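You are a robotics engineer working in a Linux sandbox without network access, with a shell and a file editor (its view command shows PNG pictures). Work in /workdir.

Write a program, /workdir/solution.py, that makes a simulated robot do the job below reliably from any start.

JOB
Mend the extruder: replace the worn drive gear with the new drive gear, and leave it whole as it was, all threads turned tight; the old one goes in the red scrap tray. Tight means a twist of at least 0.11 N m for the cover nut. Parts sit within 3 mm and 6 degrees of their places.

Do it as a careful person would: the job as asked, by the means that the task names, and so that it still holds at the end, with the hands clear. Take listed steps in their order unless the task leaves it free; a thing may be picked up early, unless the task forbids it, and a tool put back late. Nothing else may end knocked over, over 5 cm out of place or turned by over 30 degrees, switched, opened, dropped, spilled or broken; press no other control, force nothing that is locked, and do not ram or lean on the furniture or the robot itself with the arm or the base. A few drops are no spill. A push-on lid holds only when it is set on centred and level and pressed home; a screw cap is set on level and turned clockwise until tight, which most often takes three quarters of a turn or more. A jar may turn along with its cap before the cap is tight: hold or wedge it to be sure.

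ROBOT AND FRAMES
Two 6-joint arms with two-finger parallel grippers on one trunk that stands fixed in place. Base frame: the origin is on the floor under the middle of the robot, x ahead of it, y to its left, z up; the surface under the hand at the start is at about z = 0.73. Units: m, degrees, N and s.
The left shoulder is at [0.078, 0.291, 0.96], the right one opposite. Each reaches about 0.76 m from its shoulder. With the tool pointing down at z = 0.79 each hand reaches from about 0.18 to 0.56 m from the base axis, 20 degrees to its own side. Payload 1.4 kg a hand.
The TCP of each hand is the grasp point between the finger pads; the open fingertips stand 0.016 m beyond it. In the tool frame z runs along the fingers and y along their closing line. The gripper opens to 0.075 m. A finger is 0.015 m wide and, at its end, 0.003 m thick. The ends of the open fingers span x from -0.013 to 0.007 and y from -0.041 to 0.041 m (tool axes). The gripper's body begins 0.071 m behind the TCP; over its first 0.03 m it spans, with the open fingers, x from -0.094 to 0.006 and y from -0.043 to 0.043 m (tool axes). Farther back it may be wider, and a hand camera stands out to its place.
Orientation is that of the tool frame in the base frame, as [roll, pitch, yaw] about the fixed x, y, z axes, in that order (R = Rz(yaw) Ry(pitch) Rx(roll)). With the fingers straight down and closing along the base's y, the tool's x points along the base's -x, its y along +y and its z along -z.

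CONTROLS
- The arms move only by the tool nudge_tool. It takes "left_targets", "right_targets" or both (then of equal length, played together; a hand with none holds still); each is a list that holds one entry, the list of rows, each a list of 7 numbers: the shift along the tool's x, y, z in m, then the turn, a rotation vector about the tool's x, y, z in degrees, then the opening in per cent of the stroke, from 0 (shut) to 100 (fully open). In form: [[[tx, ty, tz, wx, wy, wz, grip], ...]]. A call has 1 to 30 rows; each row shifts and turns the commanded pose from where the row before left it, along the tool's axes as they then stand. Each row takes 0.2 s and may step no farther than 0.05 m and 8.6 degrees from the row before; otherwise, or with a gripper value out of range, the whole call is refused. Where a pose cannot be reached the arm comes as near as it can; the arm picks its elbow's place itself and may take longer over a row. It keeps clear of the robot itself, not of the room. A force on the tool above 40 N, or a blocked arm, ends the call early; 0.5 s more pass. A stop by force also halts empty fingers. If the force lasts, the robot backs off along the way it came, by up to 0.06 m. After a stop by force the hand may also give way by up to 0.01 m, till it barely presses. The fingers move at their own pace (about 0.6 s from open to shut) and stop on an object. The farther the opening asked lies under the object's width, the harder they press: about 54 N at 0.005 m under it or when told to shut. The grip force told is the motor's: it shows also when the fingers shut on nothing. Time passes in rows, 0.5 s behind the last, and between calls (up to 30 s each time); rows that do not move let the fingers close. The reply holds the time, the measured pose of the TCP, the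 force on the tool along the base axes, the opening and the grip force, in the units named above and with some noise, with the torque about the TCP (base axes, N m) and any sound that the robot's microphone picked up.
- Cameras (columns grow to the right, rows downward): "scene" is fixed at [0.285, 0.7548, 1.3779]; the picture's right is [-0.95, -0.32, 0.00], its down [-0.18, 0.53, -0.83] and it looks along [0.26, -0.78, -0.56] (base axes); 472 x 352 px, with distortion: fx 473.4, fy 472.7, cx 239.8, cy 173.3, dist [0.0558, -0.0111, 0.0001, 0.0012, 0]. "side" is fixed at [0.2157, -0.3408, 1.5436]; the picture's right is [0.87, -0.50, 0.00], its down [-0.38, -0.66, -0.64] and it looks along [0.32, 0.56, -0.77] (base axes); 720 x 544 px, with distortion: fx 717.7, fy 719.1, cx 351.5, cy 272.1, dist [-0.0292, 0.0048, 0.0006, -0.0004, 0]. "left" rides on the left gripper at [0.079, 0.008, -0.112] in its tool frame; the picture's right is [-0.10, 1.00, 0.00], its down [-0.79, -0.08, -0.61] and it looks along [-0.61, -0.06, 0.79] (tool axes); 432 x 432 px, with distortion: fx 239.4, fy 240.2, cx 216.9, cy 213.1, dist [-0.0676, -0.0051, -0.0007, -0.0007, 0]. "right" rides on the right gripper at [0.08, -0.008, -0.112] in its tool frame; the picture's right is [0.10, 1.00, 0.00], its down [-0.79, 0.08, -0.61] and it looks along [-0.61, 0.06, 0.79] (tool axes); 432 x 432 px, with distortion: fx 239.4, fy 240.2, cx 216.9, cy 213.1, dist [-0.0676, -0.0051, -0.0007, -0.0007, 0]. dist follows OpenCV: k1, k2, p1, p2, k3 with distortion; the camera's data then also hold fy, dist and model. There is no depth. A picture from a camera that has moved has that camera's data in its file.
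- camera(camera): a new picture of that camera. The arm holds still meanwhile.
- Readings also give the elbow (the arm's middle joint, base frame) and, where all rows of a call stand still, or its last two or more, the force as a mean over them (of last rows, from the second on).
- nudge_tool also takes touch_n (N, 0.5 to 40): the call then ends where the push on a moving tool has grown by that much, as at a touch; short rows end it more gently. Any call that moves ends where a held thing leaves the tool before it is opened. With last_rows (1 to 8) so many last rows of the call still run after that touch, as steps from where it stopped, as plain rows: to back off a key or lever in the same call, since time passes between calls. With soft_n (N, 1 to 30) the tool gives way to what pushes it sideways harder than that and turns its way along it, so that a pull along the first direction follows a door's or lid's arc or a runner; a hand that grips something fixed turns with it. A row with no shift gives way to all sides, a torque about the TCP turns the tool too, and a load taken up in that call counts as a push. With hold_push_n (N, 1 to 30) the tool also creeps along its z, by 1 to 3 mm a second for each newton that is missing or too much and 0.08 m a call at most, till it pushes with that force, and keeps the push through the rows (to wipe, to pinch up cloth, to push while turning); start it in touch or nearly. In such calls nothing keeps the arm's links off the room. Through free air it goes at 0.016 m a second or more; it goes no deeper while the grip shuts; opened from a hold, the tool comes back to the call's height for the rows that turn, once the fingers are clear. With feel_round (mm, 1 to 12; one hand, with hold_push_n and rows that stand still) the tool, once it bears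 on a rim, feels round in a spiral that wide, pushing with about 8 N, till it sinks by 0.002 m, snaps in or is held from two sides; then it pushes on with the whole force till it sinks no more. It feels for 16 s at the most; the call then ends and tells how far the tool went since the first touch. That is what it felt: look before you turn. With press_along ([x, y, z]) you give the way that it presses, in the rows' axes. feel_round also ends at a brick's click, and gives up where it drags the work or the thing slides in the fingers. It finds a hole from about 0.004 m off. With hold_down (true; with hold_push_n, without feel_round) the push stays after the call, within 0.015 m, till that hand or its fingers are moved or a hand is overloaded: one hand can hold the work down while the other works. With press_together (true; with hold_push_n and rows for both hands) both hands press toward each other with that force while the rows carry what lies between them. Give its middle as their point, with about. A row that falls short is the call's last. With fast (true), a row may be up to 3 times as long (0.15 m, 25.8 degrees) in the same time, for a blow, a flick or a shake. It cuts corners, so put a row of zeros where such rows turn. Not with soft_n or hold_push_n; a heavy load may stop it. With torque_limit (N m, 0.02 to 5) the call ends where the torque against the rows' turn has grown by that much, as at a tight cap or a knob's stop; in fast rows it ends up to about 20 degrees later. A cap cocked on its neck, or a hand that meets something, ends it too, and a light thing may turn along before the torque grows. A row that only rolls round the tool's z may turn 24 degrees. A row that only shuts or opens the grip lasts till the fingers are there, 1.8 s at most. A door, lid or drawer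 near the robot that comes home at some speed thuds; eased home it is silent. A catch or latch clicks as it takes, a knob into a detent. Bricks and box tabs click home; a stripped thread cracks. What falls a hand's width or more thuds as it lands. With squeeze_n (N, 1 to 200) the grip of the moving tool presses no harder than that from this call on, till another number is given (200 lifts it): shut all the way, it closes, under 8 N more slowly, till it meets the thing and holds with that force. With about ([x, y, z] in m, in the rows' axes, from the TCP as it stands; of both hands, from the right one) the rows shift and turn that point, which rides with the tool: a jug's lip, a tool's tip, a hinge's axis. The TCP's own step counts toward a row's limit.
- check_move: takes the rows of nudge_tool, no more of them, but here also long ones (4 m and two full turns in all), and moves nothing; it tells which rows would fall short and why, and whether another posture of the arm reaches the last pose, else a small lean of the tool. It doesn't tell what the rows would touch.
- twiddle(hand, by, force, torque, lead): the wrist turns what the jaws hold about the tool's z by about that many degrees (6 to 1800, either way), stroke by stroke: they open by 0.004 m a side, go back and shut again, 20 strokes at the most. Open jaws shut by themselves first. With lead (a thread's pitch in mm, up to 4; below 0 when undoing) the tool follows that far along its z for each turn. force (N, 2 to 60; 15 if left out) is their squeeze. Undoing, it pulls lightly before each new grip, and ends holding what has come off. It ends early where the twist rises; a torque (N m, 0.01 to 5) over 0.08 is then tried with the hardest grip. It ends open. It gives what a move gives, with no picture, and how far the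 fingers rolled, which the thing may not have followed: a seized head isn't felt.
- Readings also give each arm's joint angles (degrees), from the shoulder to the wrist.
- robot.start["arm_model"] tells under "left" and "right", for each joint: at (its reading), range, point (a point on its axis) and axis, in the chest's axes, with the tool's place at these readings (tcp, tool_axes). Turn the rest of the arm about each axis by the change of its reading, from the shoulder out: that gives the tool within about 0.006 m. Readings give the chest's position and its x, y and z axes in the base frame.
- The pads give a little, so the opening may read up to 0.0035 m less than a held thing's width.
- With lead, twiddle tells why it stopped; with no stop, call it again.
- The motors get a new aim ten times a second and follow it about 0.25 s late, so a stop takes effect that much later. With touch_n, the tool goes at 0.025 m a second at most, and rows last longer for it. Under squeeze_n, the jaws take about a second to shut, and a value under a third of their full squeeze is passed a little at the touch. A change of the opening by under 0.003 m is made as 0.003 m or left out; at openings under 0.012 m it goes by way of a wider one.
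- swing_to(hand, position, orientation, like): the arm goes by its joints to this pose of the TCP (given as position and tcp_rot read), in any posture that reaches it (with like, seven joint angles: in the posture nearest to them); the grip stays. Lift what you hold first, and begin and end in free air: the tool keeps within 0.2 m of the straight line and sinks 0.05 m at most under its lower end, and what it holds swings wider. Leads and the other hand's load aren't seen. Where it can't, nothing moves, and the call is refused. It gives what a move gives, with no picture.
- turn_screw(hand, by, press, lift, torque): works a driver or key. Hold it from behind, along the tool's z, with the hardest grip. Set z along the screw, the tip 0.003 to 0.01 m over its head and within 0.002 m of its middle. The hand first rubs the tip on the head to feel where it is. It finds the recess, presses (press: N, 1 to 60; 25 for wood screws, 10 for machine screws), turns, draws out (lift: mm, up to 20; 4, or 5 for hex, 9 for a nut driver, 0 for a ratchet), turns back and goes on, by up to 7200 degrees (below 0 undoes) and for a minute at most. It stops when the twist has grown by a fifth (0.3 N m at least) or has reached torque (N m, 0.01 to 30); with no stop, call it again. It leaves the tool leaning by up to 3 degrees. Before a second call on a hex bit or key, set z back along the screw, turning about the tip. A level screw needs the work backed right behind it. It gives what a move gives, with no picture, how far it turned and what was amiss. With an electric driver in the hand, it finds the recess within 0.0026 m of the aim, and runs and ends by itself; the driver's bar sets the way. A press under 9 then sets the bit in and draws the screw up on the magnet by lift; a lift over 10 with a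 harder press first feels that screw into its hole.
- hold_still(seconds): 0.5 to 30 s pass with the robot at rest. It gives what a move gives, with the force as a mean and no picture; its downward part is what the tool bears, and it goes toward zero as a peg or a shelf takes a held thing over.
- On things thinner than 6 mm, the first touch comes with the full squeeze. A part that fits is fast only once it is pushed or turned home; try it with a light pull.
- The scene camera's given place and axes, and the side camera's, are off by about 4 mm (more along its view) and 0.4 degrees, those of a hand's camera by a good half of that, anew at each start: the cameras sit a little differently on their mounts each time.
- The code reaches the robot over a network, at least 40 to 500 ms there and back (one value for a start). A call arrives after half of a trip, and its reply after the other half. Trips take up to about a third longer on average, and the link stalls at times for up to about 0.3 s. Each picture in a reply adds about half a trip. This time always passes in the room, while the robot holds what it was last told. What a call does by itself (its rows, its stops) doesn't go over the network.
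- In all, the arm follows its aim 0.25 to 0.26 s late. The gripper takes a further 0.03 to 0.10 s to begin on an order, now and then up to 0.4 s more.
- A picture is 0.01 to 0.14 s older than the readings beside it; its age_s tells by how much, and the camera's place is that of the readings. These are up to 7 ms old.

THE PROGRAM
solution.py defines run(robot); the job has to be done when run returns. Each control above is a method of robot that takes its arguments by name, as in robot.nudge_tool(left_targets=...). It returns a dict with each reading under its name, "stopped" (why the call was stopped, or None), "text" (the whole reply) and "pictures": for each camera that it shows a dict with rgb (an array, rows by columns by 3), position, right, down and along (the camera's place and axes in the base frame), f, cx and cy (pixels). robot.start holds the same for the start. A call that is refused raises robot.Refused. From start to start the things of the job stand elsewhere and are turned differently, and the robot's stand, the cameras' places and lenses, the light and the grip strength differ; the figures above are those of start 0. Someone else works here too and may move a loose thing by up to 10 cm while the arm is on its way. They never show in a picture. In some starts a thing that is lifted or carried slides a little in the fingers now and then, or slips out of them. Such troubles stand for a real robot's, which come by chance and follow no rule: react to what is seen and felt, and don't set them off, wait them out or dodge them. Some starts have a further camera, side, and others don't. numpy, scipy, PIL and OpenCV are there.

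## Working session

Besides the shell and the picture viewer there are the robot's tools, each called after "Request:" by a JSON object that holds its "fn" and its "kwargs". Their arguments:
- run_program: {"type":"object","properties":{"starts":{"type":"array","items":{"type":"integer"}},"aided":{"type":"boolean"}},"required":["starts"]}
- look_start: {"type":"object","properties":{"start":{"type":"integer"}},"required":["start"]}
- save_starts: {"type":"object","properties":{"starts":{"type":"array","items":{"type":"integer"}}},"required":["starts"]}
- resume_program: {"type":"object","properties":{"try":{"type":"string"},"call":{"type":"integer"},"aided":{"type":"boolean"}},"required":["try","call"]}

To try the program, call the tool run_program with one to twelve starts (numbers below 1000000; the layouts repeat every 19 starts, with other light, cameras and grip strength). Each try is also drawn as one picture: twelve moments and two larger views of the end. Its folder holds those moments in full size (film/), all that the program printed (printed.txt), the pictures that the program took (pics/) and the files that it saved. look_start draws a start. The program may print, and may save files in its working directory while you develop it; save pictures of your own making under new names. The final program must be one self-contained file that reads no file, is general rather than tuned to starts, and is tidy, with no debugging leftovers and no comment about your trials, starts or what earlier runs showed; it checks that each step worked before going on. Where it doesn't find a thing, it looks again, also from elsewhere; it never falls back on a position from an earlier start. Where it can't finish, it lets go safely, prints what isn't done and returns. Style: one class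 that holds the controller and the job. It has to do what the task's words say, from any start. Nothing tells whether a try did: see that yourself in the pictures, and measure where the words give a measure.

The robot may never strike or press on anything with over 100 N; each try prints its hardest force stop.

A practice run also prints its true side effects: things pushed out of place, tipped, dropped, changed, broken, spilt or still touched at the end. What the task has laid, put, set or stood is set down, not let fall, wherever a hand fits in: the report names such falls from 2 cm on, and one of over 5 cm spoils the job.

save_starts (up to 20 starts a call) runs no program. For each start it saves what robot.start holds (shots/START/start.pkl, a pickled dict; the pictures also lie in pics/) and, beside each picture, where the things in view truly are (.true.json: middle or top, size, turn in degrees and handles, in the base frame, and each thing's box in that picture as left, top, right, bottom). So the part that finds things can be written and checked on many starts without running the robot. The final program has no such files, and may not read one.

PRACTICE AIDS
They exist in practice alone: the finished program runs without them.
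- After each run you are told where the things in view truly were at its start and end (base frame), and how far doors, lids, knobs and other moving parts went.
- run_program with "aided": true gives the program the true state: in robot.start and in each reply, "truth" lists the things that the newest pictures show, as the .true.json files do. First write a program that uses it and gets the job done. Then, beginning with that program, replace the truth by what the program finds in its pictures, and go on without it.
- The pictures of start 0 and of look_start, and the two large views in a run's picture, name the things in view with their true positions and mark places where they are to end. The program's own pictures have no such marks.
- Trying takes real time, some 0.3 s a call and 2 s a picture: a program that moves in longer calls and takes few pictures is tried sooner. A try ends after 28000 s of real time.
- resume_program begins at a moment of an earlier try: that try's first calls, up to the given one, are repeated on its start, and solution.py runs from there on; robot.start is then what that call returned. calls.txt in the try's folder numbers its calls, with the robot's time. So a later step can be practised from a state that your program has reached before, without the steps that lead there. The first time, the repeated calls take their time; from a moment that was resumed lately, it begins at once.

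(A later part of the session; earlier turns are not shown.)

Request:
{"fn": "run_program", "kwargs": {"starts": [27,31,14,28,20,22,29,30,33,34,36,37], "aided": true}}

```text
start 27: the program ran to its end; ended at 877 s after 302 calls; force stops 0; side effects: none; picture: runs/035_start27/film.png
truly, at the start (base frame, m): new drive gear middle [0.46, 0.022, 0.747], turned -28.0 degrees; extruder cover middle [0.525, 0.08, 0.804], turned -90.0 degrees; cover nut middle [0.525, 0.115, 0.815], turned -90.0 degrees; cover nut middle [0.525, 0.045, 0.815], turned -90.0 degrees; feed wheel middle [0.525, 0.08, 0.819], turned -90.0 degrees; red scrap tray top [0.573, -0.078, 0.743], turned -132.0 degrees; extruder body middle [0.525, 0.08, 0.78], turned -90.0 degrees; printer repair board middle [0.535, 0.08, 0.741], turned -90.0 degrees; scrap tray middle [0.573, -0.078, 0.75], turned -132.0 degrees
truly, at the end (base frame, m): new drive gear middle [0.525, 0.08, 0.791], turned -84.0 degrees; extruder cover middle [0.525, 0.081, 0.804], turned -90.0 degrees; cover nut middle [0.526, 0.115, 0.815], turned -129.0 degrees; cover nut middle [0.524, 0.045, 0.815], turned -123.0 degrees; feed wheel middle [0.525, 0.08, 0.819], turned -92.0 degrees; worn drive gear middle [0.566, -0.093, 0.751], turned -40.0 degrees; red scrap tray top [0.573, -0.078, 0.743], turned -132.0 degrees; extruder body middle [0.525, 0.08, 0.78], turned -91.0 degrees; printer repair board middle [0.535, 0.08, 0.741], turned -90.0 degrees; scrap tray middle [0.573, -0.078, 0.75], turned -132.0 degrees; extruder leaflet middle [0.812, 0.053, 0.863], turned -91.0 degrees; yellow bench cloth middle [0.606, -0.383, 0.749], its own corners [[0.542, -0.316, 0.739], [0.591, -0.387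, 0.73], [0.579, -0.429, 0.742], [0.66, -0.312, 0.731]], 25% lying open
The extruder is mended.
cpu 30.112642901 clock 876.3

start 31: the program ran to its end; ended at 768 s after 300 calls; force stops 0; side effects: none; picture: runs/035_start31/film.png
truly, at the start (base frame, m): new drive gear middle [0.401, -0.012, 0.737], turned -90.0 degrees; extruder cover middle [0.525, 0.08, 0.804], turned -90.0 degrees; cover nut middle [0.525, 0.115, 0.815], turned -90.0 degrees; cover nut middle [0.525, 0.045, 0.815], turned -90.0 degrees; feed wheel middle [0.525, 0.08, 0.819], turned -90.0 degrees; red scrap tray top [0.575, -0.12, 0.743], turned -90.0 degrees; extruder body middle [0.525, 0.08, 0.78], turned -90.0 degrees; printer repair board middle [0.535, 0.08, 0.741], turned -90.0 degrees; scrap tray middle [0.575, -0.12, 0.75], turned -90.0 degrees
truly, at the end (base frame, m): new drive gear middle [0.525, 0.08, 0.791], turned -107.0 degrees; extruder cover middle [0.526, 0.08, 0.804], turned -91.0 degrees; cover nut middle [0.526, 0.115, 0.815], turned -115.0 degrees; cover nut middle [0.524, 0.045, 0.815], turned -121.0 degrees; feed wheel middle [0.525, 0.08, 0.819], turned -92.0 degrees; worn drive gear middle [0.582, -0.112, 0.751], turned -40.0 degrees; red scrap tray top [0.575, -0.12, 0.743], turned -90.0 degrees; extruder body middle [0.525, 0.08, 0.78], turned -91.0 degrees; printer repair board middle [0.535, 0.08, 0.741], turned -90.0 degrees; scrap tray middle [0.575, -0.12, 0.75], turned -90.0 degrees; extruder leaflet middle [0.815, 0.092, 0.863], turned -101.0 degrees; yellow bench cloth middle [0.606, -0.383, 0.749], its own corners [[0.542, -0.316, 0.739], [0.591, -0.387, 0.73], [0.579, -0.429, 0.742], [0.66, -0.312, 0.731]],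 25% lying open
The extruder is mended.
cpu 34.391350245 clock 768.3

start 14: the program ran to its end; ended at 972 s after 371 calls; force stops 0; side effects: none; picture: runs/035_start14/film.png
truly, at the start (base frame, m): new drive gear middle [0.52, 0.204, 0.747], turned 34.0 degrees; extruder cover middle [0.525, 0.08, 0.804], turned -90.0 degrees; cover nut middle [0.525, 0.115, 0.815], turned -90.0 degrees; cover nut middle [0.525, 0.045, 0.815], turned -90.0 degrees; feed wheel middle [0.525, 0.08, 0.819], turned -90.0 degrees; red scrap tray top [0.551, -0.104, 0.743], turned -32.0 degrees; extruder body middle [0.525, 0.08, 0.78], turned -90.0 degrees; printer repair board middle [0.535, 0.08, 0.741], turned -90.0 degrees; scrap tray middle [0.551, -0.104, 0.75], turned -32.0 degrees
truly, at the end (base frame, m): new drive gear middle [0.525, 0.08, 0.791], turned -46.0 degrees; extruder cover middle [0.525, 0.081, 0.804], turned -90.0 degrees; cover nut middle [0.525, 0.115, 0.815], turned -129.0 degrees; cover nut middle [0.525, 0.045, 0.815], turned -118.0 degrees; feed wheel middle [0.525, 0.08, 0.819], turned -104.0 degrees; extruder body middle [0.525, 0.08, 0.78], turned -91.0 degrees; printer repair board middle [0.535, 0.08, 0.741], turned -90.0 degrees; scrap tray middle [0.551, -0.104, 0.75], turned -32.0 degrees; extruder leaflet middle [0.785, 0.059, 0.863], turned -94.0 degrees; yellow bench cloth middle [0.606, -0.383, 0.749], its own corners [[0.542, -0.316, 0.739], [0.591, -0.387, 0.73], [0.579, -0.429, 0.742], [0.66, -0.312, 0.731]], 25% lying open
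The extruder is mended.
cpu 43.175498709 clock 972.0

start 28: the program ran to its end; ended at 912 s after 315 calls; force stops 0; side effects: none; picture: runs/035_start28/film.png
truly, at the start (base frame, m): new drive gear middle [0.442, 0.116, 0.747], turned -62.0 degrees; extruder cover middle [0.525, 0.08, 0.804], turned -90.0 degrees; cover nut middle [0.525, 0.115, 0.815], turned -90.0 degrees; cover nut middle [0.525, 0.045, 0.815], turned -90.0 degrees; feed wheel middle [0.525, 0.08, 0.819], turned -90.0 degrees; red scrap tray top [0.566, -0.066, 0.743], turned -105.0 degrees; extruder body middle [0.525, 0.08, 0.78], turned -90.0 degrees; printer repair board middle [0.535, 0.08, 0.741], turned -90.0 degrees; scrap tray middle [0.566, -0.066, 0.75], turned -105.0 degrees
truly, at the end (base frame, m): new drive gear middle [0.525, 0.08, 0.791], turned -129.0 degrees; extruder cover middle [0.526, 0.08, 0.804], turned -91.0 degrees; cover nut middle [0.526, 0.115, 0.815], turned -123.0 degrees; cover nut middle [0.524, 0.045, 0.815], turned -123.0 degrees; feed wheel middle [0.525, 0.08, 0.819], turned -93.0 degrees; worn drive gear middle [0.567, -0.048, 0.751], turned -19.0 degrees; red scrap tray top [0.566, -0.066, 0.743], turned -105.0 degrees; extruder body middle [0.525, 0.08, 0.78], turned -91.0 degrees; printer repair board middle [0.535, 0.08, 0.741], turned -90.0 degrees; scrap tray middle [0.566, -0.066, 0.75], turned -105.0 degrees; extruder leaflet middle [0.784, 0.155, 0.863], turned -89.0 degrees; yellow bench cloth middle [0.606, -0.383, 0.749], its own corners [[0.542, -0.316, 0.739], [0.591, -0.387, 0.73], [0.579, -0.429, 0.742], [0.66, -0.312, 0.731]], 25% lying open
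The extruder is mended.
cpu 32.131138194 clock 911.7

start 20: the program ran to its end; ended at 772 s after 295 calls; force stops 0; side effects: none; picture: runs/035_start20/film.png
truly, at the start (base frame, m): new drive gear middle [0.443, -0.023, 0.747], turned 61.0 degrees; extruder cover middle [0.525, 0.18, 0.804], turned -90.0 degrees; cover nut middle [0.525, 0.215, 0.815], turned -90.0 degrees; cover nut middle [0.525, 0.145, 0.815], turned -90.0 degrees; feed wheel middle [0.525, 0.18, 0.819], turned -90.0 degrees; red scrap tray top [0.548, 0.059, 0.743], turned 156.0 degrees; extruder body middle [0.525, 0.18, 0.78], turned -90.0 degrees; printer repair board middle [0.535, 0.18, 0.741], turned -90.0 degrees; scrap tray middle [0.548, 0.059, 0.75], turned 156.0 degrees
truly, at the end (base frame, m): new drive gear middle [0.525, 0.18, 0.791], turned 12.0 degrees; extruder cover middle [0.525, 0.181, 0.804], turned -90.0 degrees; cover nut middle [0.526, 0.215, 0.815], turned -119.0 degrees; cover nut middle [0.524, 0.145, 0.815], turned -121.0 degrees; feed wheel middle [0.525, 0.18, 0.819], turned -92.0 degrees; worn drive gear middle [0.541, 0.069, 0.751], turned -24.0 degrees; red scrap tray top [0.548, 0.059, 0.743], turned 156.0 degrees; extruder body middle [0.525, 0.18, 0.78], turned -91.0 degrees; printer repair board middle [0.535, 0.18, 0.741], turned -90.0 degrees; scrap tray middle [0.548, 0.059, 0.75], turned 156.0 degrees; extruder leaflet middle [0.785, 0.111, 0.863], turned -86.0 degrees; yellow bench cloth middle [0.606, -0.283, 0.749], its own corners [[0.542, -0.216, 0.739], [0.591, -0.287, 0.73], [0.579, -0.329, 0.742], [0.66, -0.212, 0.731]], 25% lying open
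The extruder is mended.
cpu 32.131373993 clock 771.8

start 22: the program ran to its end; ended at 980 s after 337 calls; force stops 0; side effects: none; picture: runs/035_start22/film.png
truly, at the start (base frame, m): new drive gear middle [0.462, 0.046, 0.747], turned 175.0 degrees; extruder cover middle [0.525, 0.08, 0.804], turned -90.0 degrees; cover nut middle [0.525, 0.115, 0.815], turned -90.0 degrees; cover nut middle [0.525, 0.045, 0.815], turned -90.0 degrees; feed wheel middle [0.525, 0.08, 0.819], turned -90.0 degrees; red scrap tray top [0.559, -0.099, 0.743], turned 21.0 degrees; extruder body middle [0.525, 0.08, 0.78], turned -90.0 degrees; scrap tray middle [0.559, -0.099, 0.75], turned 21.0 degrees; printer repair board middle [0.535, 0.08, 0.741], turned -90.0 degrees
truly, at the end (base frame, m): new drive gear middle [0.525, 0.08, 0.791], turned 72.0 degrees; extruder cover middle [0.526, 0.081, 0.804], turned -91.0 degrees; cover nut middle [0.525, 0.115, 0.815], turned -154.0 degrees; cover nut middle [0.525, 0.045, 0.815], turned -122.0 degrees; feed wheel middle [0.525, 0.08, 0.819], turned -104.0 degrees; worn drive gear middle [0.552, -0.108, 0.751], turned -35.0 degrees; red scrap tray top [0.559, -0.099, 0.743], turned 21.0 degrees; extruder body middle [0.525, 0.08, 0.78], turned -90.0 degrees; printer repair board middle [0.535, 0.08, 0.741], turned -90.0 degrees; scrap tray middle [0.559, -0.099, 0.75], turned 21.0 degrees; extruder leaflet middle [0.783, 0.101, 0.863], turned -92.0 degrees; yellow bench cloth middle [0.606, -0.383, 0.749], its own corners [[0.542, -0.316, 0.739], [0.591, -0.387, 0.73], [0.579, -0.429, 0.742], [0.66, -0.312, 0.731]], 25% lying open
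The extruder is mended.
cpu 35.735447712 clock 979.4

start 29: the program ran to its end; ended at 786 s after 295 calls; force stops 0; side effects: none; picture: runs/035_start29/film.png
truly, at the start (base frame, m): new drive gear middle [0.442, 0.021, 0.747], turned 6.0 degrees; extruder cover middle [0.525, 0.13, 0.804], turned -90.0 degrees; cover nut middle [0.525, 0.165, 0.815], turned -90.0 degrees; cover nut middle [0.525, 0.095, 0.815], turned -90.0 degrees; feed wheel middle [0.525, 0.13, 0.819], turned -90.0 degrees; red scrap tray top [0.567, -0.039, 0.743], turned -170.0 degrees; extruder body middle [0.525, 0.13, 0.78], turned -90.0 degrees; printer repair board middle [0.535, 0.13, 0.741], turned -90.0 degrees; scrap tray middle [0.567, -0.039, 0.75], turned -170.0 degrees
truly, at the end (base frame, m): new drive gear middle [0.525, 0.13, 0.791], turned -51.0 degrees; extruder cover middle [0.525, 0.13, 0.804], turned -90.0 degrees; cover nut middle [0.526, 0.165, 0.815], turned -124.0 degrees; cover nut middle [0.524, 0.095, 0.815], turned -136.0 degrees; feed wheel middle [0.525, 0.13, 0.819], turned -95.0 degrees; worn drive gear middle [0.556, -0.037, 0.751], turned -31.0 degrees; red scrap tray top [0.567, -0.039, 0.743], turned -170.0 degrees; extruder body middle [0.525, 0.13, 0.78], turned -91.0 degrees; printer repair board middle [0.535, 0.13, 0.741], turned -90.0 degrees; scrap tray middle [0.567, -0.039, 0.75], turned -170.0 degrees; extruder leaflet middle [0.818, 0.153, 0.863], turned -77.0 degrees; yellow bench cloth middle [0.606, -0.333, 0.749], its own corners [[0.542, -0.266, 0.739], [0.591, -0.337, 0.73], [0.579, -0.379, 0.742], [0.66, -0.262, 0.731]], 25% lying open
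The extruder is mended.
cpu 30.590134572 clock 786.0

start 30: the program ran to its end; ended at 783 s after 302 calls; force stops 0; side effects: none; picture: runs/035_start30/film.png
truly, at the start (base frame, m): new drive gear middle [0.524, 0.016, 0.747], turned -32.0 degrees; extruder cover middle [0.525, 0.13, 0.804], turned -90.0 degrees; cover nut middle [0.525, 0.165, 0.815], turned -90.0 degrees; cover nut middle [0.525, 0.095, 0.815], turned -90.0 degrees; feed wheel middle [0.525, 0.13, 0.819], turned -90.0 degrees; red scrap tray top [0.575, -0.07, 0.743], turned -90.0 degrees; extruder body middle [0.525, 0.13, 0.78], turned -90.0 degrees; printer repair board middle [0.535, 0.13, 0.741], turned -90.0 degrees; scrap tray middle [0.575, -0.07, 0.75], turned -90.0 degrees
truly, at the end (base frame, m): new drive gear middle [0.525, 0.13, 0.791], turned -92.0 degrees; extruder cover middle [0.525, 0.131, 0.804], turned -90.0 degrees; cover nut middle [0.526, 0.165, 0.815], turned -123.0 degrees; cover nut middle [0.524, 0.095, 0.815], turned -125.0 degrees; feed wheel middle [0.525, 0.13, 0.819], turned -92.0 degrees; red scrap tray top [0.575, -0.07, 0.743], turned -90.0 degrees; extruder body middle [0.525, 0.13, 0.78], turned -91.0 degrees; printer repair board middle [0.535, 0.13, 0.741], turned -90.0 degrees; scrap tray middle [0.575, -0.07, 0.75], turned -90.0 degrees; extruder leaflet middle [0.806, 0.126, 0.863], turned -91.0 degrees; yellow bench cloth middle [0.606, -0.333, 0.749], its own corners [[0.542, -0.266, 0.739], [0.591, -0.337, 0.73], [0.579, -0.379, 0.742], [0.66, -0.262, 0.731]], 25% lying open
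The extruder is mended.
cpu 31.897664031 clock 783.0

start 33: the program ran to its end; ended at 822 s after 329 calls; force stops 0; side effects: none; picture: runs/035_start33/film.png
truly, at the start (base frame, m): new drive gear middle [0.52, 0.204, 0.747], turned 34.0 degrees; extruder cover middle [0.525, 0.08, 0.804], turned -90.0 degrees; cover nut middle [0.525, 0.115, 0.815], turned -90.0 degrees; cover nut middle [0.525, 0.045, 0.815], turned -90.0 degrees; feed wheel middle [0.525, 0.08, 0.819], turned -90.0 degrees; red scrap tray top [0.551, -0.104, 0.743], turned -32.0 degrees; extruder body middle [0.525, 0.08, 0.78], turned -90.0 degrees; printer repair board middle [0.535, 0.08, 0.741], turned -90.0 degrees; scrap tray middle [0.551, -0.104, 0.75], turned -32.0 degrees
truly, at the end (base frame, m): new drive gear middle [0.525, 0.081, 0.791], turned -47.0 degrees; extruder cover middle [0.525, 0.081, 0.804], turned -92.0 degrees; cover nut middle [0.525, 0.115, 0.815], turned -113.0 degrees; cover nut middle [0.524, 0.045, 0.815], turned -123.0 degrees; feed wheel middle [0.525, 0.08, 0.819], turned -94.0 degrees; worn drive gear middle [0.551, -0.094, 0.751], turned -25.0 degrees; red scrap tray top [0.551, -0.104, 0.743], turned -32.0 degrees; extruder body middle [0.525, 0.08, 0.78], turned -91.0 degrees; printer repair board middle [0.535, 0.08, 0.741], turned -90.0 degrees; scrap tray middle [0.551, -0.104, 0.75], turned -32.0 degrees; extruder leaflet middle [0.785, 0.059, 0.863], turned -94.0 degrees; yellow bench cloth middle [0.606, -0.383, 0.749], its own corners [[0.542, -0.316, 0.739], [0.591, -0.387, 0.73], [0.579, -0.429, 0.742], [0.66, -0.312, 0.731]], 25% lying open
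The extruder is mended.
cpu 37.383749071 clock 821.4

start 34: the program ran to its end; ended at 933 s after 360 calls; force stops 0; side effects: none; picture: runs/035_start34/film.png
truly, at the start (base frame, m): new drive gear middle [0.438, 0.077, 0.747], turned 162.0 degrees; extruder cover middle [0.525, 0.08, 0.804], turned -90.0 degrees; cover nut middle [0.525, 0.115, 0.815], turned -90.0 degrees; cover nut middle [0.525, 0.045, 0.815], turned -90.0 degrees; feed wheel middle [0.525, 0.08, 0.819], turned -90.0 degrees; red scrap tray top [0.57, -0.067, 0.743], turned 121.0 degrees; extruder body middle [0.525, 0.08, 0.78], turned -90.0 degrees; scrap tray middle [0.57, -0.067, 0.75], turned 121.0 degrees; printer repair board middle [0.535, 0.08, 0.741], turned -90.0 degrees
truly, at the end (base frame, m): new drive gear middle [0.525, 0.08, 0.791], turned 99.0 degrees; extruder cover middle [0.525, 0.081, 0.804], turned -91.0 degrees; cover nut middle [0.526, 0.115, 0.815], turned -117.0 degrees; cover nut middle [0.524, 0.045, 0.815], turned -129.0 degrees; feed wheel middle [0.525, 0.08, 0.819], turned -92.0 degrees; red scrap tray top [0.57, -0.067, 0.743], turned 121.0 degrees; extruder body middle [0.525, 0.08, 0.78], turned -91.0 degrees; printer repair board middle [0.535, 0.08, 0.741], turned -90.0 degrees; scrap tray middle [0.57, -0.067, 0.75], turned 121.0 degrees; extruder leaflet middle [0.856, -0.001, 0.863], turned -94.0 degrees; yellow bench cloth middle [0.606, -0.383, 0.749], its own corners [[0.542, -0.316, 0.739], [0.591, -0.387, 0.73], [0.579, -0.429, 0.742], [0.66, -0.312, 0.731]], 25% lying open
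The extruder is mended.
cpu 38.113972976 clock 932.7

start 36: the program ran to its end; ended at 926 s after 338 calls; force stops 0; side effects: none; picture: runs/035_start36/film.png
truly, at the start (base frame, m): new drive gear middle [0.426, 0.0, 0.747], turned -109.0 degrees; extruder cover middle [0.525, 0.08, 0.804], turned -90.0 degrees; cover nut middle [0.525, 0.115, 0.815], turned -90.0 degrees; cover nut middle [0.525, 0.045, 0.815], turned -90.0 degrees; feed wheel middle [0.525, 0.08, 0.819], turned -90.0 degrees; red scrap tray top [0.575, -0.12, 0.743], turned -90.0 degrees; extruder body middle [0.525, 0.08, 0.78], turned -90.0 degrees; printer repair board middle [0.535, 0.08, 0.741], turned -90.0 degrees; scrap tray middle [0.575, -0.12, 0.75], turned -90.0 degrees
truly, at the end (base frame, m): new drive gear middle [0.525, 0.08, 0.791], turned -161.0 degrees; extruder cover middle [0.524, 0.081, 0.804], turned -91.0 degrees; cover nut middle [0.525, 0.115, 0.815], turned -122.0 degrees; cover nut middle [0.524, 0.045, 0.815], turned -132.0 degrees; feed wheel middle [0.525, 0.08, 0.819], turned -73.0 degrees; red scrap tray top [0.575, -0.12, 0.743], turned -90.0 degrees; extruder body middle [0.525, 0.08, 0.78], turned -91.0 degrees; printer repair board middle [0.535, 0.08, 0.741], turned -90.0 degrees; scrap tray middle [0.575, -0.12, 0.75], turned -90.0 degrees; extruder leaflet middle [0.802, 0.078, 0.863], turned -85.0 degrees; yellow bench cloth middle [0.606, -0.383, 0.749], its own corners [[0.542, -0.316, 0.739], [0.591, -0.387, 0.73], [0.579, -0.429, 0.742], [0.66, -0.312, 0.731]], 25% lying open
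Trying again: the feed wheel is not where it should be.
The extruder is mended.
cpu 37.147964363 clock 925.8

start 37: the program ran to its end; ended at 1002 s after 372 calls; force stops 0; side effects: none; picture: runs/035_start37/film.png
truly, at the start (base frame, m): new drive gear middle [0.441, -0.117, 0.747], turned 177.0 degrees; extruder cover middle [0.525, 0.08, 0.804], turned -90.0 degrees; cover nut middle [0.525, 0.115, 0.815], turned -90.0 degrees; cover nut middle [0.525, 0.045, 0.815], turned -90.0 degrees; feed wheel middle [0.525, 0.08, 0.819], turned -90.0 degrees; red scrap tray top [0.543, -0.065, 0.743], turned -121.0 degrees; extruder body middle [0.525, 0.08, 0.78], turned -90.0 degrees; scrap tray middle [0.543, -0.065, 0.75], turned -121.0 degrees; printer repair board middle [0.535, 0.08, 0.741], turned -90.0 degrees
truly, at the end (base frame, m): new drive gear middle [0.525, 0.08, 0.791], turned 135.0 degrees; extruder cover middle [0.525, 0.081, 0.804], turned -90.0 degrees; cover nut middle [0.525, 0.115, 0.815], turned -123.0 degrees; cover nut middle [0.524, 0.045, 0.815], turned -118.0 degrees; feed wheel middle [0.525, 0.08, 0.819], turned -92.0 degrees; worn drive gear middle [0.555, -0.049, 0.751], turned -25.0 degrees; red scrap tray top [0.543, -0.065, 0.743], turned -121.0 degrees; extruder body middle [0.525, 0.08, 0.78], turned -91.0 degrees; printer repair board middle [0.535, 0.08, 0.741], turned -90.0 degrees; scrap tray middle [0.543, -0.065, 0.75], turned -121.0 degrees; extruder leaflet middle [0.799, 0.065, 0.863], turned -92.0 degrees; yellow bench cloth middle [0.606, -0.383, 0.749], its own corners [[0.542, -0.316, 0.739], [0.591, -0.387, 0.73], [0.579, -0.429, 0.742], [0.66, -0.312, 0.731]], 25% lying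 open
The extruder is mended.
cpu 41.275714228 clock 1002.2
```

```bash
cd /workdir; ls runs | tail -15; python3 sm.py 035 | cut -c1-700; grep -h -o 'lean[0-9]*' runs/035_*/trace.txt | uniq -c | tr '\n' ' '
```

```text
034_start31
034_start32
034_start35
035_start14
035_start20
035_start22
035_start27
035_start28
035_start29
035_start30
035_start31
035_start33
035_start34
035_start36
035_start37
035_start14 [s:@0 39s] [t:fw@15 33s ! 23 None heard: pop] [t:cn1@30 101s st14] [t:cn2@60 114s st21] [t:c@98 33s] [s:wg@112 57s] [p:ng@136 67s of2 in1] [p:c@167 158s of6] [p:cn1@228 133s st14 ti2] [p:cn2@280 141s st21] [p:fw@336 76s of2] 
035_start20 [s:@0 41s] [t:fw@17 31s ! 25 None heard: pop] [t:cn1@32 102s st14] [t:cn2@63 101s st14] [t:c@94 33s] [s:wg@108 59s] [p:ng@134 54s of2 in1] [p:c@159 35s] [p:cn1@176 124s st13] [p:cn2@223 127s st13] [p:fw@272 47s] 
035_start22 [s:@0 44s] [t:fw@15 36s ! 23 None heard: pop] [t:cn1@30 121s st14] [t:cn2@64 134s st21] [t:c@105 41s] [s:wg@121 63s] [p:ng@145 78s of2 in1] [p:c@176 40s] [p:cn1@193 154s st14 ti2] [p:cn2@247 163s st20] [p:fw@304 81s of2] 
035_start27 [s:@0 43s] [t:fw@15 40s ! 25 None heard: pop] [t:cn1@32 115s st15] [t:cn2@64 127s st21] [t:c@103 37s] [s:wg@117 55s] [p:ng@137 40s in1] [p:c@154 36s] [p:cn1@169 145s st14] [p:cn2@218 158s st20] [p:fw@275 61s] 
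035_start28 [s:@0 42s] [t:fw@15 42s ! 25 None heard: pop] [t:cn1@33 115s st14] [t:cn2@66 120s st18] [t:c@102 35s] [s:wg@115 56s] [p:ng@135 61s of2 in1] [p:c@160 44s] [p:cn1@179 137s st13] [p:cn2@226 155s st17] [p:fw@280 85s of2] 
035_start29 [s:@0 39s] [t:fw@15 34s ! 23 None heard: pop] [t:cn1@31 99s st14] [t:cn2@61 108s st15] [t:c@93 37s] [s:wg@109 51s] [p:ng@129 36s in1] [p:c@146 31s] [p:cn1@161 133s st13] [p:cn2@213 143s st14] [p:fw@268 55s] 
035_start30 [s:@0 39s] [t:fw@15 30s ! 23 None heard: pop] [t:cn1@30 99s st14] [t:cn2@60 106s st16] [t:c@92 30s] [s:wg@105 52s] [p:ng@127 43s in1] [p:c@150 35s] [p:cn1@167 132s st13] [p:cn2@219 150s st16] [p:fw@279 47s] 
035_start31 [s:@0 38s] [t:fw@15 32s ! 23 None heard: pop] [t:cn1@31 95s st14] [t:cn2@61 102s st18] [t:c@95 28s] [s:wg@107 48s] [p:ng@127 89s of2 in2 tip1] [p:c@166 29s] [p:cn1@181 117s st13] [p:cn2@226 124s st17] [p:fw@275 48s] 
035_start33 [s:@0 38s] [t:fw@15 34s ! 25 None heard: pop] [t:cn1@32 97s st14] [t:cn2@62 113s st21] [t:c@101 32s] [s:wg@115 55s] [p:ng@139 44s in1] [p:c@162 32s] [p:cn1@178 133s st13] [p:cn2@231 136s st20] [p:fw@285 88s of2 pl2] 
035_start34 [s:@0 39s] [t:fw@15 33s ! 23 None heard: pop] [t:cn1@31 112s st14] [t:cn2@66 116s st21] [t:c@105 33s] [s:wg@118 58s] [p:ng@142 82s of3 in1] [p:c@177 62s of2] [p:cn1@205 128s st13] [p:cn2@254 154s st21] [p:fw@317 97s of3] 
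035_start36 [s:@0 41s] [t:fw@15 33s ! 23 None heard: pop] [t:cn1@30 105s st14] [t:cn2@60 127s st20] [t:c@100 37s] [s:wg@115 56s] [p:ng@135 53s of2 in1] [p:c@158 61s of2] [p:cn1@184 128s st13] [p:cn2@231 182s of2 pl2 st19] [p:fw@300 83s in2 Trying again: the feed wheel is not where it should be.] 
035_start37 [s:@0 40s] [t:fw@15 33s ! 23 None heard: pop] [t:cn1@30 103s st14] [t:cn2@60 131s st21] [t:c@103 33s] [s:wg@116 53s] [p:ng@136 58s in1] [p:c@164 190s of7] [p:cn1@236 136s st13] [p:cn2@287 155s st20] [p:fw@347 52s] 
      4 lean22       4 lean20       4 lean24       4 lean26      17 lean20       4 lean22       8 lean20       4 lean22 
```

```bash
cd /workdir; ls; wc -l mender.py; cat F.sed; cat tr.sh
```

```text
F.sed
__pycache__
build.py
core.py
dev.py
devj.py
e2.py
e3.py
e4.py
e5.py
e6.py
ed.py
edit1.py
harness.py
kin.py
lg.py
m1.py
m2.py
mender.py
mender_v1.py
mender_v2.py
mender_v3.py
mont.py
off.py
pics
runs
shots
show.py
sm.py
solution.py
start0
t1.py
t10.py
t11.py
t12.py
t13.py
t14.py
t15.py
t16.py
t2.py
t3.py
t4.py
t5.py
t6.py
t7.py
t8.py
t9.py
tail.py
tr.sh
u1.py
u10.py
u11.py
u12.py
u2.py
u3.py
u4.py
u5.py
u6.py
u7.py
u8.py
u9.py
v1.py
v2.py
vis.py
w1.py
w10.pkl
w10.py
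w11.pkl
w11.py
w12.py
w2.py
w3.py
w4.py
w5.py
w6.py
w7.py
w8.py
w9.py
1425 mender.py
s/rest\[[^]]*\]//; s/F\[[^]]*\]//; s/ Mz[-0-9.]*//; s/body \[.*//
#!/bin/bash
# tr.sh run from to
awk -v a=${2:-0} -v b=${3:-99999} '{n=($1=="!")?$2:($1=="MARK")?$NF:$1; if(n+0>=a&&n+0<=b)print}' /workdir/runs/$1/trace.txt | grep -v 'measure_extruder(pic,12.*,0\.[5-9].) *$' | awk '{if($3~/^travel/&&p~/settle/){print}else{if(p!="")print p; if($3~/^settle/){p=$0;next}else print}; p=""}' | cut -c1-${W:-215} | sed 's/  */ /g'
```

```bash
cd /workdir; sed -n 1,420p mender.py
```

```text
"""Replaces the extruder's worn drive gear, with the left arm and the camera on its hand.

Poses are 4 x 4 matrices, lengths millimetres. The extruder's own frame lies on the motor shaft, at the
cover's underside, with y along the cover. A part's own frame lies in the middle of its underside.
"""
from itertools import chain, product
from types import SimpleNamespace

import cv2
import numpy as np
from scipy.optimize import least_squares
from scipy.spatial import ConvexHull
from scipy.spatial.transform import Rotation


def frame(rotation=np.eye(3), place=(0, 0, 0)):
    pose = np.eye(4)
    pose[:3, :3], pose[:3, 3] = rotation, place
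    return pose


def shift(x, y, z):
    return frame(place=(x, y, z))


def up(z):
    return shift(0, 0, z)


def turn(vector):
    return Rotation.from_rotvec(vector).as_matrix()


def unturn(rotation):
    return Rotation.from_matrix(rotation).as_rotvec()


def spin(degrees, axis=2):
    return frame(turn(np.eye(3)[axis] * np.radians(degrees)))


def inv(pose):
    return frame(pose[:3, :3].T, -pose[:3, :3].T @ pose[:3, 3])


def carry(pose, points):
    return np.asarray(points) @ pose[:3, :3].T + pose[:3, 3]


def square(matrix):
    """The rotation nearest to a rounded one."""
    u, _, v = np.linalg.svd(matrix)
    return u @ v


def bump(pose, step):
    return pose @ frame(turn(step[3:]), step[:3])


def gap(a, b):
    """The shift and the rotation vector that lead from pose b to pose a."""
    return np.r_[a[:3, 3] - b[:3, 3], unturn(a[:3, :3] @ b[:3, :3].T)]


def bridge(pose, step):
    """The pose that lies such a gap away."""
    return frame(turn(step[3:]) @ pose[:3, :3], pose[:3, 3] + step[:3])


def yaw_of(pose):
    """The heading of a part, or of the hand: the y axis of either is level."""
    return np.degrees(np.arctan2(-pose[0, 1], pose[1, 1]))


def tilt_of(pose):
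    return np.degrees(np.arccos(np.clip(pose[2, 2], -1, 1)))


def level(pose):
    return frame(place=pose[:3, 3]) @ spin(yaw_of(pose))


def hand(yaw, lean):
    """The tool with its fingertips under a grasp point, leaning back. At 20 degrees the fingers' wedge points down."""
    back = 15.5 * np.sin(np.radians(lean)) - 2 * np.cos(np.radians(lean))
    return spin(yaw) @ shift(-back, 0, 0) @ spin(-lean, 1) @ frame(np.diag([-1.0, 1, -1]))


def box(middle, size):
    return 'box', np.array(middle, float), np.array(size) / 2


def drum(x, y, foot, top, radius, kind='drum'):
    return kind, np.array([x, y, (foot + top) / 2]), np.array([radius, radius, (top - foot) / 2])


# The extruder and what it stands on.
BODY = [box((0, 0, -20), (46.8, 88.5, 6)), drum(0, 0, -17, 21, 2.5)] + [
    shape for y in (-35, 35) for shape in (drum(0, y, -17, 0, 6.95), drum(0, y, 0, 13.6, 2.5))]
FILAMENT_PATH = [drum(0, -16.5, -11, -5.1, 6.7)] + [
    shape for k in (-1, 1) for shape in (box((k * 19.9, -13.6, -10), (8, 10, 14)), box((k * 28.3, -13.6, -9), (8.8, 5.4, 5.4)))]
GEAR = [drum(0, 0, 0, 16, 7.5), drum(0, 0, 15.99, 16, 2.8), drum(0, 0, 0, 0.01, 2.8)]
COVER = [box((0, 0, 4), (44, 90, 8))] + [drum(0, y, 7.99, 8, radius) for y, radius in ((-35, 3.2), (0, 3.75), (35, 3.2))]
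NUT = [drum(0, 0, 3.3, 14, 11.5, 'ribbed'), drum(0, 0, 0, 3.3, 7.2)]
WHEEL = [drum(0, 0, 0, 13, 15.2, 'ribbed')]
MOTOR = box((0, 0, -42), (60, 60, 38))
BULK = box((0, 0, -17), (68, 92, 88))
BOARD = box((10, 0, -65.5), (240, 560, 9))
BOARD_Z, TABLE_Z, TRAVEL_Z = -61, -70, 72
TABLE_IN_BASE = 730
THREAD_LENGTH, THREAD_TURN, TIGHT = 4.5, 2170, 0.3

# Hue from and to, saturation from and to.
COLOURS = {'blue': (200, 245, 0.4, 1), 'orange': (14, 42, 0.56, 1), 'brass': (33, 62, 0.56, 1), 'red': (-14, 11, 0.5, 1),
           'steel': (0, 360, 0, 0.3), 'dull steel': (0, 360, 0, 0.5)}

# The arm and its hand.
JOINTS = [0, 1, 3, 4, 5, 6]
DITHER = np.radians([0.42, 1.0, -1.0, 0.85, 0.5, 0.7])
STIFFNESS = np.array([75, 75, 75, 14, 10, 10]) * 1e3
FINGER_EDGES = [[(7, 2.44, 15), (7, 7.42, -12.84), (7, 22.94, -50)],
                [(-4.45, 0.09, 14), (-16.72, 0.05, 0), (-40.6, 1.76, -26)],
                [(7, 1, 13.9), (7, 2.2, 13.9)]]
FINGER_SECTIONS = [[(7, 0, 15), (7, 2.6, 15), (-3, 0, 16), (-3, 2.6, 16)],
                   [(7, 0, -13), (7, 7.5, -13), (-29, 0, -13), (-29, 7.5, -13)],
                   [(7, 0, -62), (7, 27, -56), (-75, 0, -62), (-75, 24, -62)]]
PALM = box((-44, 0, -110), (102, 130, 102))
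CAMERA = box((80, 8, -118), (44, 44, 44))


class ExtruderRepair:
    """Moves the soft arm by what the hand camera sees. A lost part raises LookupError, a dead end RuntimeError."""

    def __init__(self, robot):
        self.robot = robot
        self.last = start = robot.start
        chest = frame(square(np.array(start['chest axes']).T), np.array(start['chest position']) * 1e3)
        model = start['arm_model']['left']
        axes = np.array(model['axis'])[JOINTS] @ chest[:3, :3].T
        self.arm = SimpleNamespace(
            zero=np.radians(model['at'])[JOINTS], limits=np.radians(model['range'])[JOINTS].T,
            points=carry(chest, np.array(model['point'])[JOINTS] * 1e3), axes=axes / np.linalg.norm(axes, axis=1)[:, None],
            tool=chest @ frame(square(np.array(model['tool_axes']).T), np.array(model['tcp']) * 1e3))
        self.aim = {side: self.read(side) for side in ('left', 'right')}
        self.opening = 75.0
        self.offsets = np.zeros(6)  # true joint angles less the read ones
        self.fingers = np.eye(4)  # the true TCP in the frame of the modelled one
        self.rest = np.zeros(6)  # the gap that these two left at the last look
        self.doubt = 0.5  # how far the next resting pose may correct the aim, which a stop leaves unsure
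        self.given_mount = inv(self.read()) @ self.camera_pose(start['pictures']['left'])
        self.mount = self.find_mount(start['pictures']['left'])
        self.fixed_cameras = [name for name in ('scene', 'side') if name in start['pictures']]
        self.extruder = self.tray = self.holding = None
        self.path_shapes = []
        self.lean = 20  # of the hand at work

        def part(name, shapes, width, colour, hold, seat, pin, yaws=(), place='seat'):
            """hold: the TCP over its underside. pin: the top of its pin. yaws: the hand's at its seat.

            place is one of seat, hand, loose, tray and lost; rise is its height over the seat while on its pin.
            """
            return SimpleNamespace(name=name, shapes=shapes, width=width, colour=colour, hold=hold, seat=seat, yaws=yaws,
                                   entry=pin - seat[2, 3], place=place, rise=0.0, pose=None, held=None, trust=0,
                                   grounded=False, sized=False, doubted=False, mirages=[], spot=None, quality=0)

        self.wheel = part('feed wheel', WHEEL, 30, 'blue', 19.5, up(12), 21.5, (-55, 55, -125, 125))
        self.nuts = [part(f'cover nut {k + 1}', NUT, 23, 'steel', 20, shift(0, y, 8), 14.5) for k, y in enumerate((35, -35))]
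        self.cover = part('cover', COVER, 44, 'orange', 17.8, up(0), 21.5, (-90, 90))
        self.worn = part('worn gear', GEAR, 15, 'dull steel', 25.5, up(-17), 21.5, (-90, 90))
        self.gear = part('new gear', GEAR, 15, 'brass', 25.5, up(-17), 21.5, (-90, 90), 'lost')
        self.knobs = [*self.nuts, self.wheel]
        self.parts = [self.gear, self.worn, self.cover, *self.knobs]
        self.steps = ([('survey', None)] + [('take_off', p) for p in (self.wheel, *self.nuts, self.cover)]
                      + [('scrap', self.worn)] + [('put_on', p) for p in (self.gear, self.cover, *self.nuts, self.wheel)])

    # ------------------------------------------------------------------ kinematics

    def read(self, side='left'):
        rotation = Rotation.from_euler('xyz', self.last[side + '_tcp_rot'], degrees=True).as_matrix()
        return frame(rotation, np.array(self.last[side + '_position']) * 1e3)

    def forward(self, angles):
        """The tool's pose and Jacobian."""
        pose, points, axes = np.eye(4), [], []
        for point, axis, rotation in zip(self.arm.points, self.arm.axes, turn(self.arm.axes * (angles - self.arm.zero)[:, None])):
            points.append(carry(pose, point))
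            axes.append(pose[:3, :3] @ axis)
            pose = pose @ frame(rotation, point - rotation @ point)
        pose = pose @ self.arm.tool
        return pose, np.vstack([np.cross(axes, pose[:3, 3] - points).T, np.transpose(axes)])

    def fk(self, angles):
        return self.forward(angles)[0]

    def ik(self, pose):
        way = pose[:2, 3] - self.arm.points[0, :2]
        angles = np.radians([-self.heading(way), 40, 70, 50, 90, 0])
        scale = np.array([1e-3] * 3 + [1] * 3)
        for _ in range(40):
            now, jacobian = self.forward(angles)
            error, jacobian = gap(pose, now) * scale, jacobian * scale[:, None]
            if np.abs(error).max() < 1e-6:
                break
            step = np.linalg.solve(jacobian.T @ jacobian + 1e-5 * np.eye(6), jacobian.T @ error)
            angles = angles + step * min(1, 0.4 / np.abs(step).max())
        return angles

    @staticmethod
    def heading(way):
        return np.degrees(np.arctan2(way[1], way[0]))

    def reaches(self, pose, spare=22):
        """Whether the arm gets there, with the elbow bent by spare degrees at least."""
        pose = pose @ inv(self.fingers)
        angles = self.ik(pose)
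        low, high = self.arm.limits + self.offsets + np.radians([[4], [-4]])
        return (np.abs(gap(pose, self.fk(angles))).max() < 0.01 and angles[2] > np.radians(spare)
                and (angles > low).all() and (angles < high).all())

    def tool(self, angles=None):
        """Where the tool truly is, now or at these read joint angles."""
        angles = self.ik(self.read()) if angles is None else angles
        return bridge(self.fk(angles + self.offsets) @ self.fingers, self.rest)

    # ------------------------------------------------------------------ moving

    def order(self, pose, push=0.0, dither=0.0):
        """The command that brings the tool to pose and has it push straight down there with so many newtons."""
        angles = self.ik(bridge(pose, -self.rest) @ inv(self.fingers))
        yielding = -push * self.forward(angles)[1][2] / STIFFNESS
        low, high = self.arm.limits + np.radians([[2], [-2]])
        return self.fk(np.clip(angles - self.offsets + yielding + DITHER * dither, low, high))

    def send(self, commands, side='left', **options):
        """Plays commanded poses, a row each; a number is a row that sets the opening. False where it was stopped."""
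        for first in range(0, len(commands), 30):
            rows, aim = [], self.aim[side]
            for command in commands[first:first + 30]:
                if np.isscalar(command):
                    self.opening, command = float(np.clip(command, 0, 75)), aim
                step = inv(aim) @ command
                slide, twist = step[:3, 3].round(1), np.degrees(unturn(step[:3, :3])).round(2)
                aim = aim @ frame(turn(np.radians(twist)), slide)
                rows.append([*map(float, (slide / 1e3).round(4)), *map(float, twist), self.opening / 0.75])
            fast = any(np.linalg.norm(row[:3]) > 0.0499 or np.linalg.norm(row[3:6]) > 8.55 for row in rows)
            self.last = self.robot.nudge_tool(**{side + '_targets': [rows]}, **options, **({'fast': True} if fast else {}))
            stopped = self.last['stopped'] or 'out of reach' in self.last['text']
            self.aim[side], self.doubt = (self.read(side), 1.0) if stopped else (aim, self.doubt)
            if self.holding and ('left the tool' in self.last['text'] or not self.grips(self.holding)):
                self.lose(self.holding, self.tool() @ self.holding.held)
            if stopped:
                return False
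        return True

    def lose(self, part, pose):
        part.place, part.pose, part.grounded, self.holding = 'lost', pose, False, None
        raise LookupError(f'the {part.name} is not where it should be')

    def grips(self, part):
        return -4 < self.last['left_width'] * 1e3 - part.width < 2

    def line(self, a, b, step=25.0):
        """Poses from a to b, step apart."""
        way = gap(b, a)
        count = int(np.ceil(max(np.linalg.norm(way[:3]) / step, np.degrees(np.linalg.norm(way[3:])) / 7.5, 1)))
        return [bridge(a, way * t) for t in np.linspace(0, 1, count + 1)[1:]]

    def shaken(self, pose, push=0.0, rows=10, size=1.0):
        """A fading dither about the pose, which leaves no joint stuck to one side."""
        return [self.order(pose, push, size * (1 - k / rows) * (-1) ** k) for k in range(rows + 1)]

    def settle(self, pose, before=()):
        """Goes to a pose in free air. False where it was stopped."""
        commands = list(before) or self.line(self.aim['left'], self.order(pose), 12)
        if not self.send(commands + self.shaken(pose)):
            return False
        miss = np.clip(gap(self.read(), self.aim['left']), -15 * self.doubt, 15 * self.doubt)
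        self.aim['left'] = bridge(self.aim['left'], self.doubt * miss)
        self.doubt = max(0.15, self.doubt / (1 + self.doubt))
        return True

    def glide(self, pose, step=2.0, push=0.0):
        """Creeps along a straight line, under dither so that the tool gives way to what guides it."""
        path = self.line(self.tool(), pose, step)
        commands = [self.order(p, push * (k + 1) / len(path), 0.7 * (-1) ** (len(path) - k)) for k, p in enumerate(path)]
        self.send(commands + self.shaken(pose, push, 6, 0.7))

    def raised(self, pose):
        """The pose over this one that is clear of all things."""
        height = TRAVEL_Z + (TABLE_IN_BASE - TABLE_Z if self.extruder is None else self.extruder[2, 3])
        return up(max(height - pose[2, 3], 0)) @ pose

    def route(self, pose, opening):
        """The commands that rise over everything, cross, and come down on pose."""
        start = self.tool()
        if np.hypot(*gap(pose, start)[:2]) < 12 and np.linalg.norm(gap(pose, start)[3:]) < 0.15:
            a, b = (up(max(start[2, 3], pose[2, 3]) - p[2, 3]) @ p for p in (start, pose))
        else:
            self.rest = np.zeros(6)
            start = self.tool()
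            a, b = self.raised(start), self.raised(pose)
        first, final = self.ik(a), self.ik(b)
        count = int(np.ceil(max(np.linalg.norm(gap(a, b)[:3]) / 35, np.degrees(np.abs(final - first)).max() / 12, 1)))
        across = [frame(self.fk(first + (final - first) * t)[:3, :3], a[:3, 3] + (b - a)[:3, 3] * t)
                  for t in np.linspace(0, 1, count + 1)[1:]]
        commands = self.line(self.aim['left'], self.order(start), 30)[:-1]
        commands += [self.order(p) for p in self.line(start, a, 18) + [a] + across + [b]]
        commands += [] if opening is None else [opening]
        return commands + [self.order(p) for p in self.line(b, pose, 15)]

    def travel(self, pose, opening=None, exactly=True):
        for _ in range(3):
            commands = self.route(pose, opening)
            if self.settle(pose, commands) if exactly else self.send(commands):
                return
        raise RuntimeError('the arm does not get through')

    def park_right_arm(self):
        rest = shift(270, -360, 960) @ hand(0, 0)
        self.send(self.line(self.aim['right'], rest, 40), 'right')

    # ------------------------------------------------------------------ outlines in pictures

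    @staticmethod
    def camera_pose(picture):
        return frame(square(np.array([picture['right'], picture['down'], picture['along']]).T), np.array(picture['position']) * 1e3)

    @staticmethod
    def project(picture, points):
        k1, k2, p1, p2, k3 = picture.get('dist', np.zeros(5))
        depth = np.maximum(points[..., 2], 0.1)
        x, y = points[..., 0] / depth, points[..., 1] / depth
        r = np.minimum(x * x + y * y, 2.5)
        d = 1 + r * (k1 + r * (k2 + r * k3))
        return np.stack([picture['f'] * (x * d + 2 * p1 * x * y + p2 * (r + 2 * x * x)) + picture['cx'],
                         picture.get('fy', picture['f']) * (y * d + p1 * (r + 2 * y * y) + 2 * p2 * x * y) + picture['cy']], -1)

    @staticmethod
    def rays(picture, pixels):
        lens = np.array([[picture['f'], 0, picture['cx']], [0, picture.get('fy', picture['f']), picture['cy']], [0, 0, 1]])
        flat = cv2.undistortPoints(np.asarray(pixels, float).reshape(-1, 1, 2), lens, np.array(picture.get('dist', np.zeros(5)), float))
        return np.c_[flat.reshape(-1, 2), np.ones(len(flat))]

    def on_plane(self, picture, pixels, height):
        """Where the pixels' rays meet a level plane."""
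        eye = picture['eye']
        rays = self.rays(picture, pixels) @ eye[:3, :3].T
        return eye[:3, 3] + rays * ((height - eye[2, 3]) / np.minimum(rays[:, 2], -0.05))[:, None]

    @staticmethod
    def outline(shape, eye, step):
        """Points on the edges that a shape shows to the eye, and the edges' directions there."""
        kind, middle, half = shape
        if kind == 'edge':
            way = half - middle
            count = max(3, int(np.linalg.norm(way) / step))
            return middle + way * np.linspace(0.08, 0.92, count)[:, None], np.tile(way / np.linalg.norm(way), (count, 1))
        eye, points, ways = eye - middle, [], []

        def straight(base, axis, trim):
            along = np.linspace(-1, 1, max(2, int(2 * half[axis] / step))) * max(half[axis] - trim, half[axis] * 0.3)
            points.append(base + np.outer(along, np.eye(3)[axis]))
            ways.append(np.tile(np.eye(3)[axis], (len(along), 1)))

        if kind == 'box':
            for a in range(3):
                for signs in ((1, 1), (1, -1), (-1, 1), (-1, -1)):
                    corner = np.insert(np.array(signs, float), a, 0)
                    if (eye * corner > half).any():
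                        straight(corner * half, a, 1.8)
        else:
            count = 72 if kind == 'ribbed' else max(12, int(2 * np.pi * half[0] / step))
            angle = (np.arange(count) + 0.5) * 2 * np.pi / count
            out = np.c_[np.cos(angle), np.sin(angle), 0 * angle]
            depth = 0.052 * half[0] * (kind == 'ribbed')
            radius = half[0] - depth * (1.45 - np.cos(12 * angle))
            along = np.cross([0, 0, 1], out) * radius[:, None] - out * (8 * depth * np.sin(12 * angle))[:, None]
            for k in (-1, 1):
                seen = (out @ eye > half[0] + 0.3 * np.hypot(*eye[:2]) * (depth > 0)) | (eye[2] * k > half[2])
                points.append((out * radius[:, None] + [0, 0, k * half[2]])[seen])
                ways.append((along / np.linalg.norm(along, axis=1)[:, None])[seen])
                side = np.arctan2(eye[1], eye[0]) + k * np.arccos(min(1, half[0] / np.hypot(*eye[:2])))
                out_side = np.array([np.cos(side), np.sin(side), 0])
                straight(out_side * (out @ out_side * radius).max() if depth else out_side * half[0], 2, 1)
        return np.vstack(points) + middle, np.vstack(ways)

    @staticmethod
    def hides(shape, eye, points, grow):
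        """Which points lie behind a shape, seen from the eye."""
        kind, middle, half = shape
        if kind == 'edge':
            return np.zeros(len(points), bool)
        ways = np.where(np.abs(points - eye) < 1e-9, 1e-9, points - eye)
        if kind == 'hull':
            slope = ways @ middle.T
            cross = (grow - middle @ eye - half) / np.where(np.abs(slope) < 1e-9, 1e-9, slope)
            enter, leave = np.where(slope < 0, cross, -9).max(1), np.where(slope >= 0, cross, 9).min(1)
        else:
            eye, half = eye - middle, half + grow
            near, far = np.sort([(-half - eye) / ways, (half - eye) / ways], axis=0)
            enter, leave = near.max(1), far.min(1)
            if kind != 'box':
                a, b = (ways[:, :2] ** 2).sum(1), ways[:, :2] @ eye[:2]
                root = b * b - a * (eye[:2] @ eye[:2] - half[0] ** 2)
                enter = np.maximum((-b - np.sqrt(np.abs(root))) / a, near[:, 2])
                leave = np.where(root > 0, np.minimum((-b + np.sqrt(np.abs(root))) / a, far[:, 2]), -1)
        return (enter < leave) & (leave > 0) & (enter < 0.999 - 2.5 * grow / np.linalg.norm(ways, axis=1))

    @staticmethod
    def finger_corners(width):
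        return [(np.array(a + b) + [0, width / 2, 0]) * [1, k, 1] for k in (-1, 1) for a, b in zip(FINGER_SECTIONS, FINGER_SECTIONS[1:])]

    def hidden(self, things, points, grow=1.0):
        """Which points lie behind any of the things: pairs of a pose and shapes, all in the camera's frame."""
        behind = np.zeros(len(points), bool)
        for pose, shapes in things:
            for shape in shapes:
                behind |= self.hides(shape, inv(pose)[:3, 3], carry(inv(pose), points), grow)
        return behind
```

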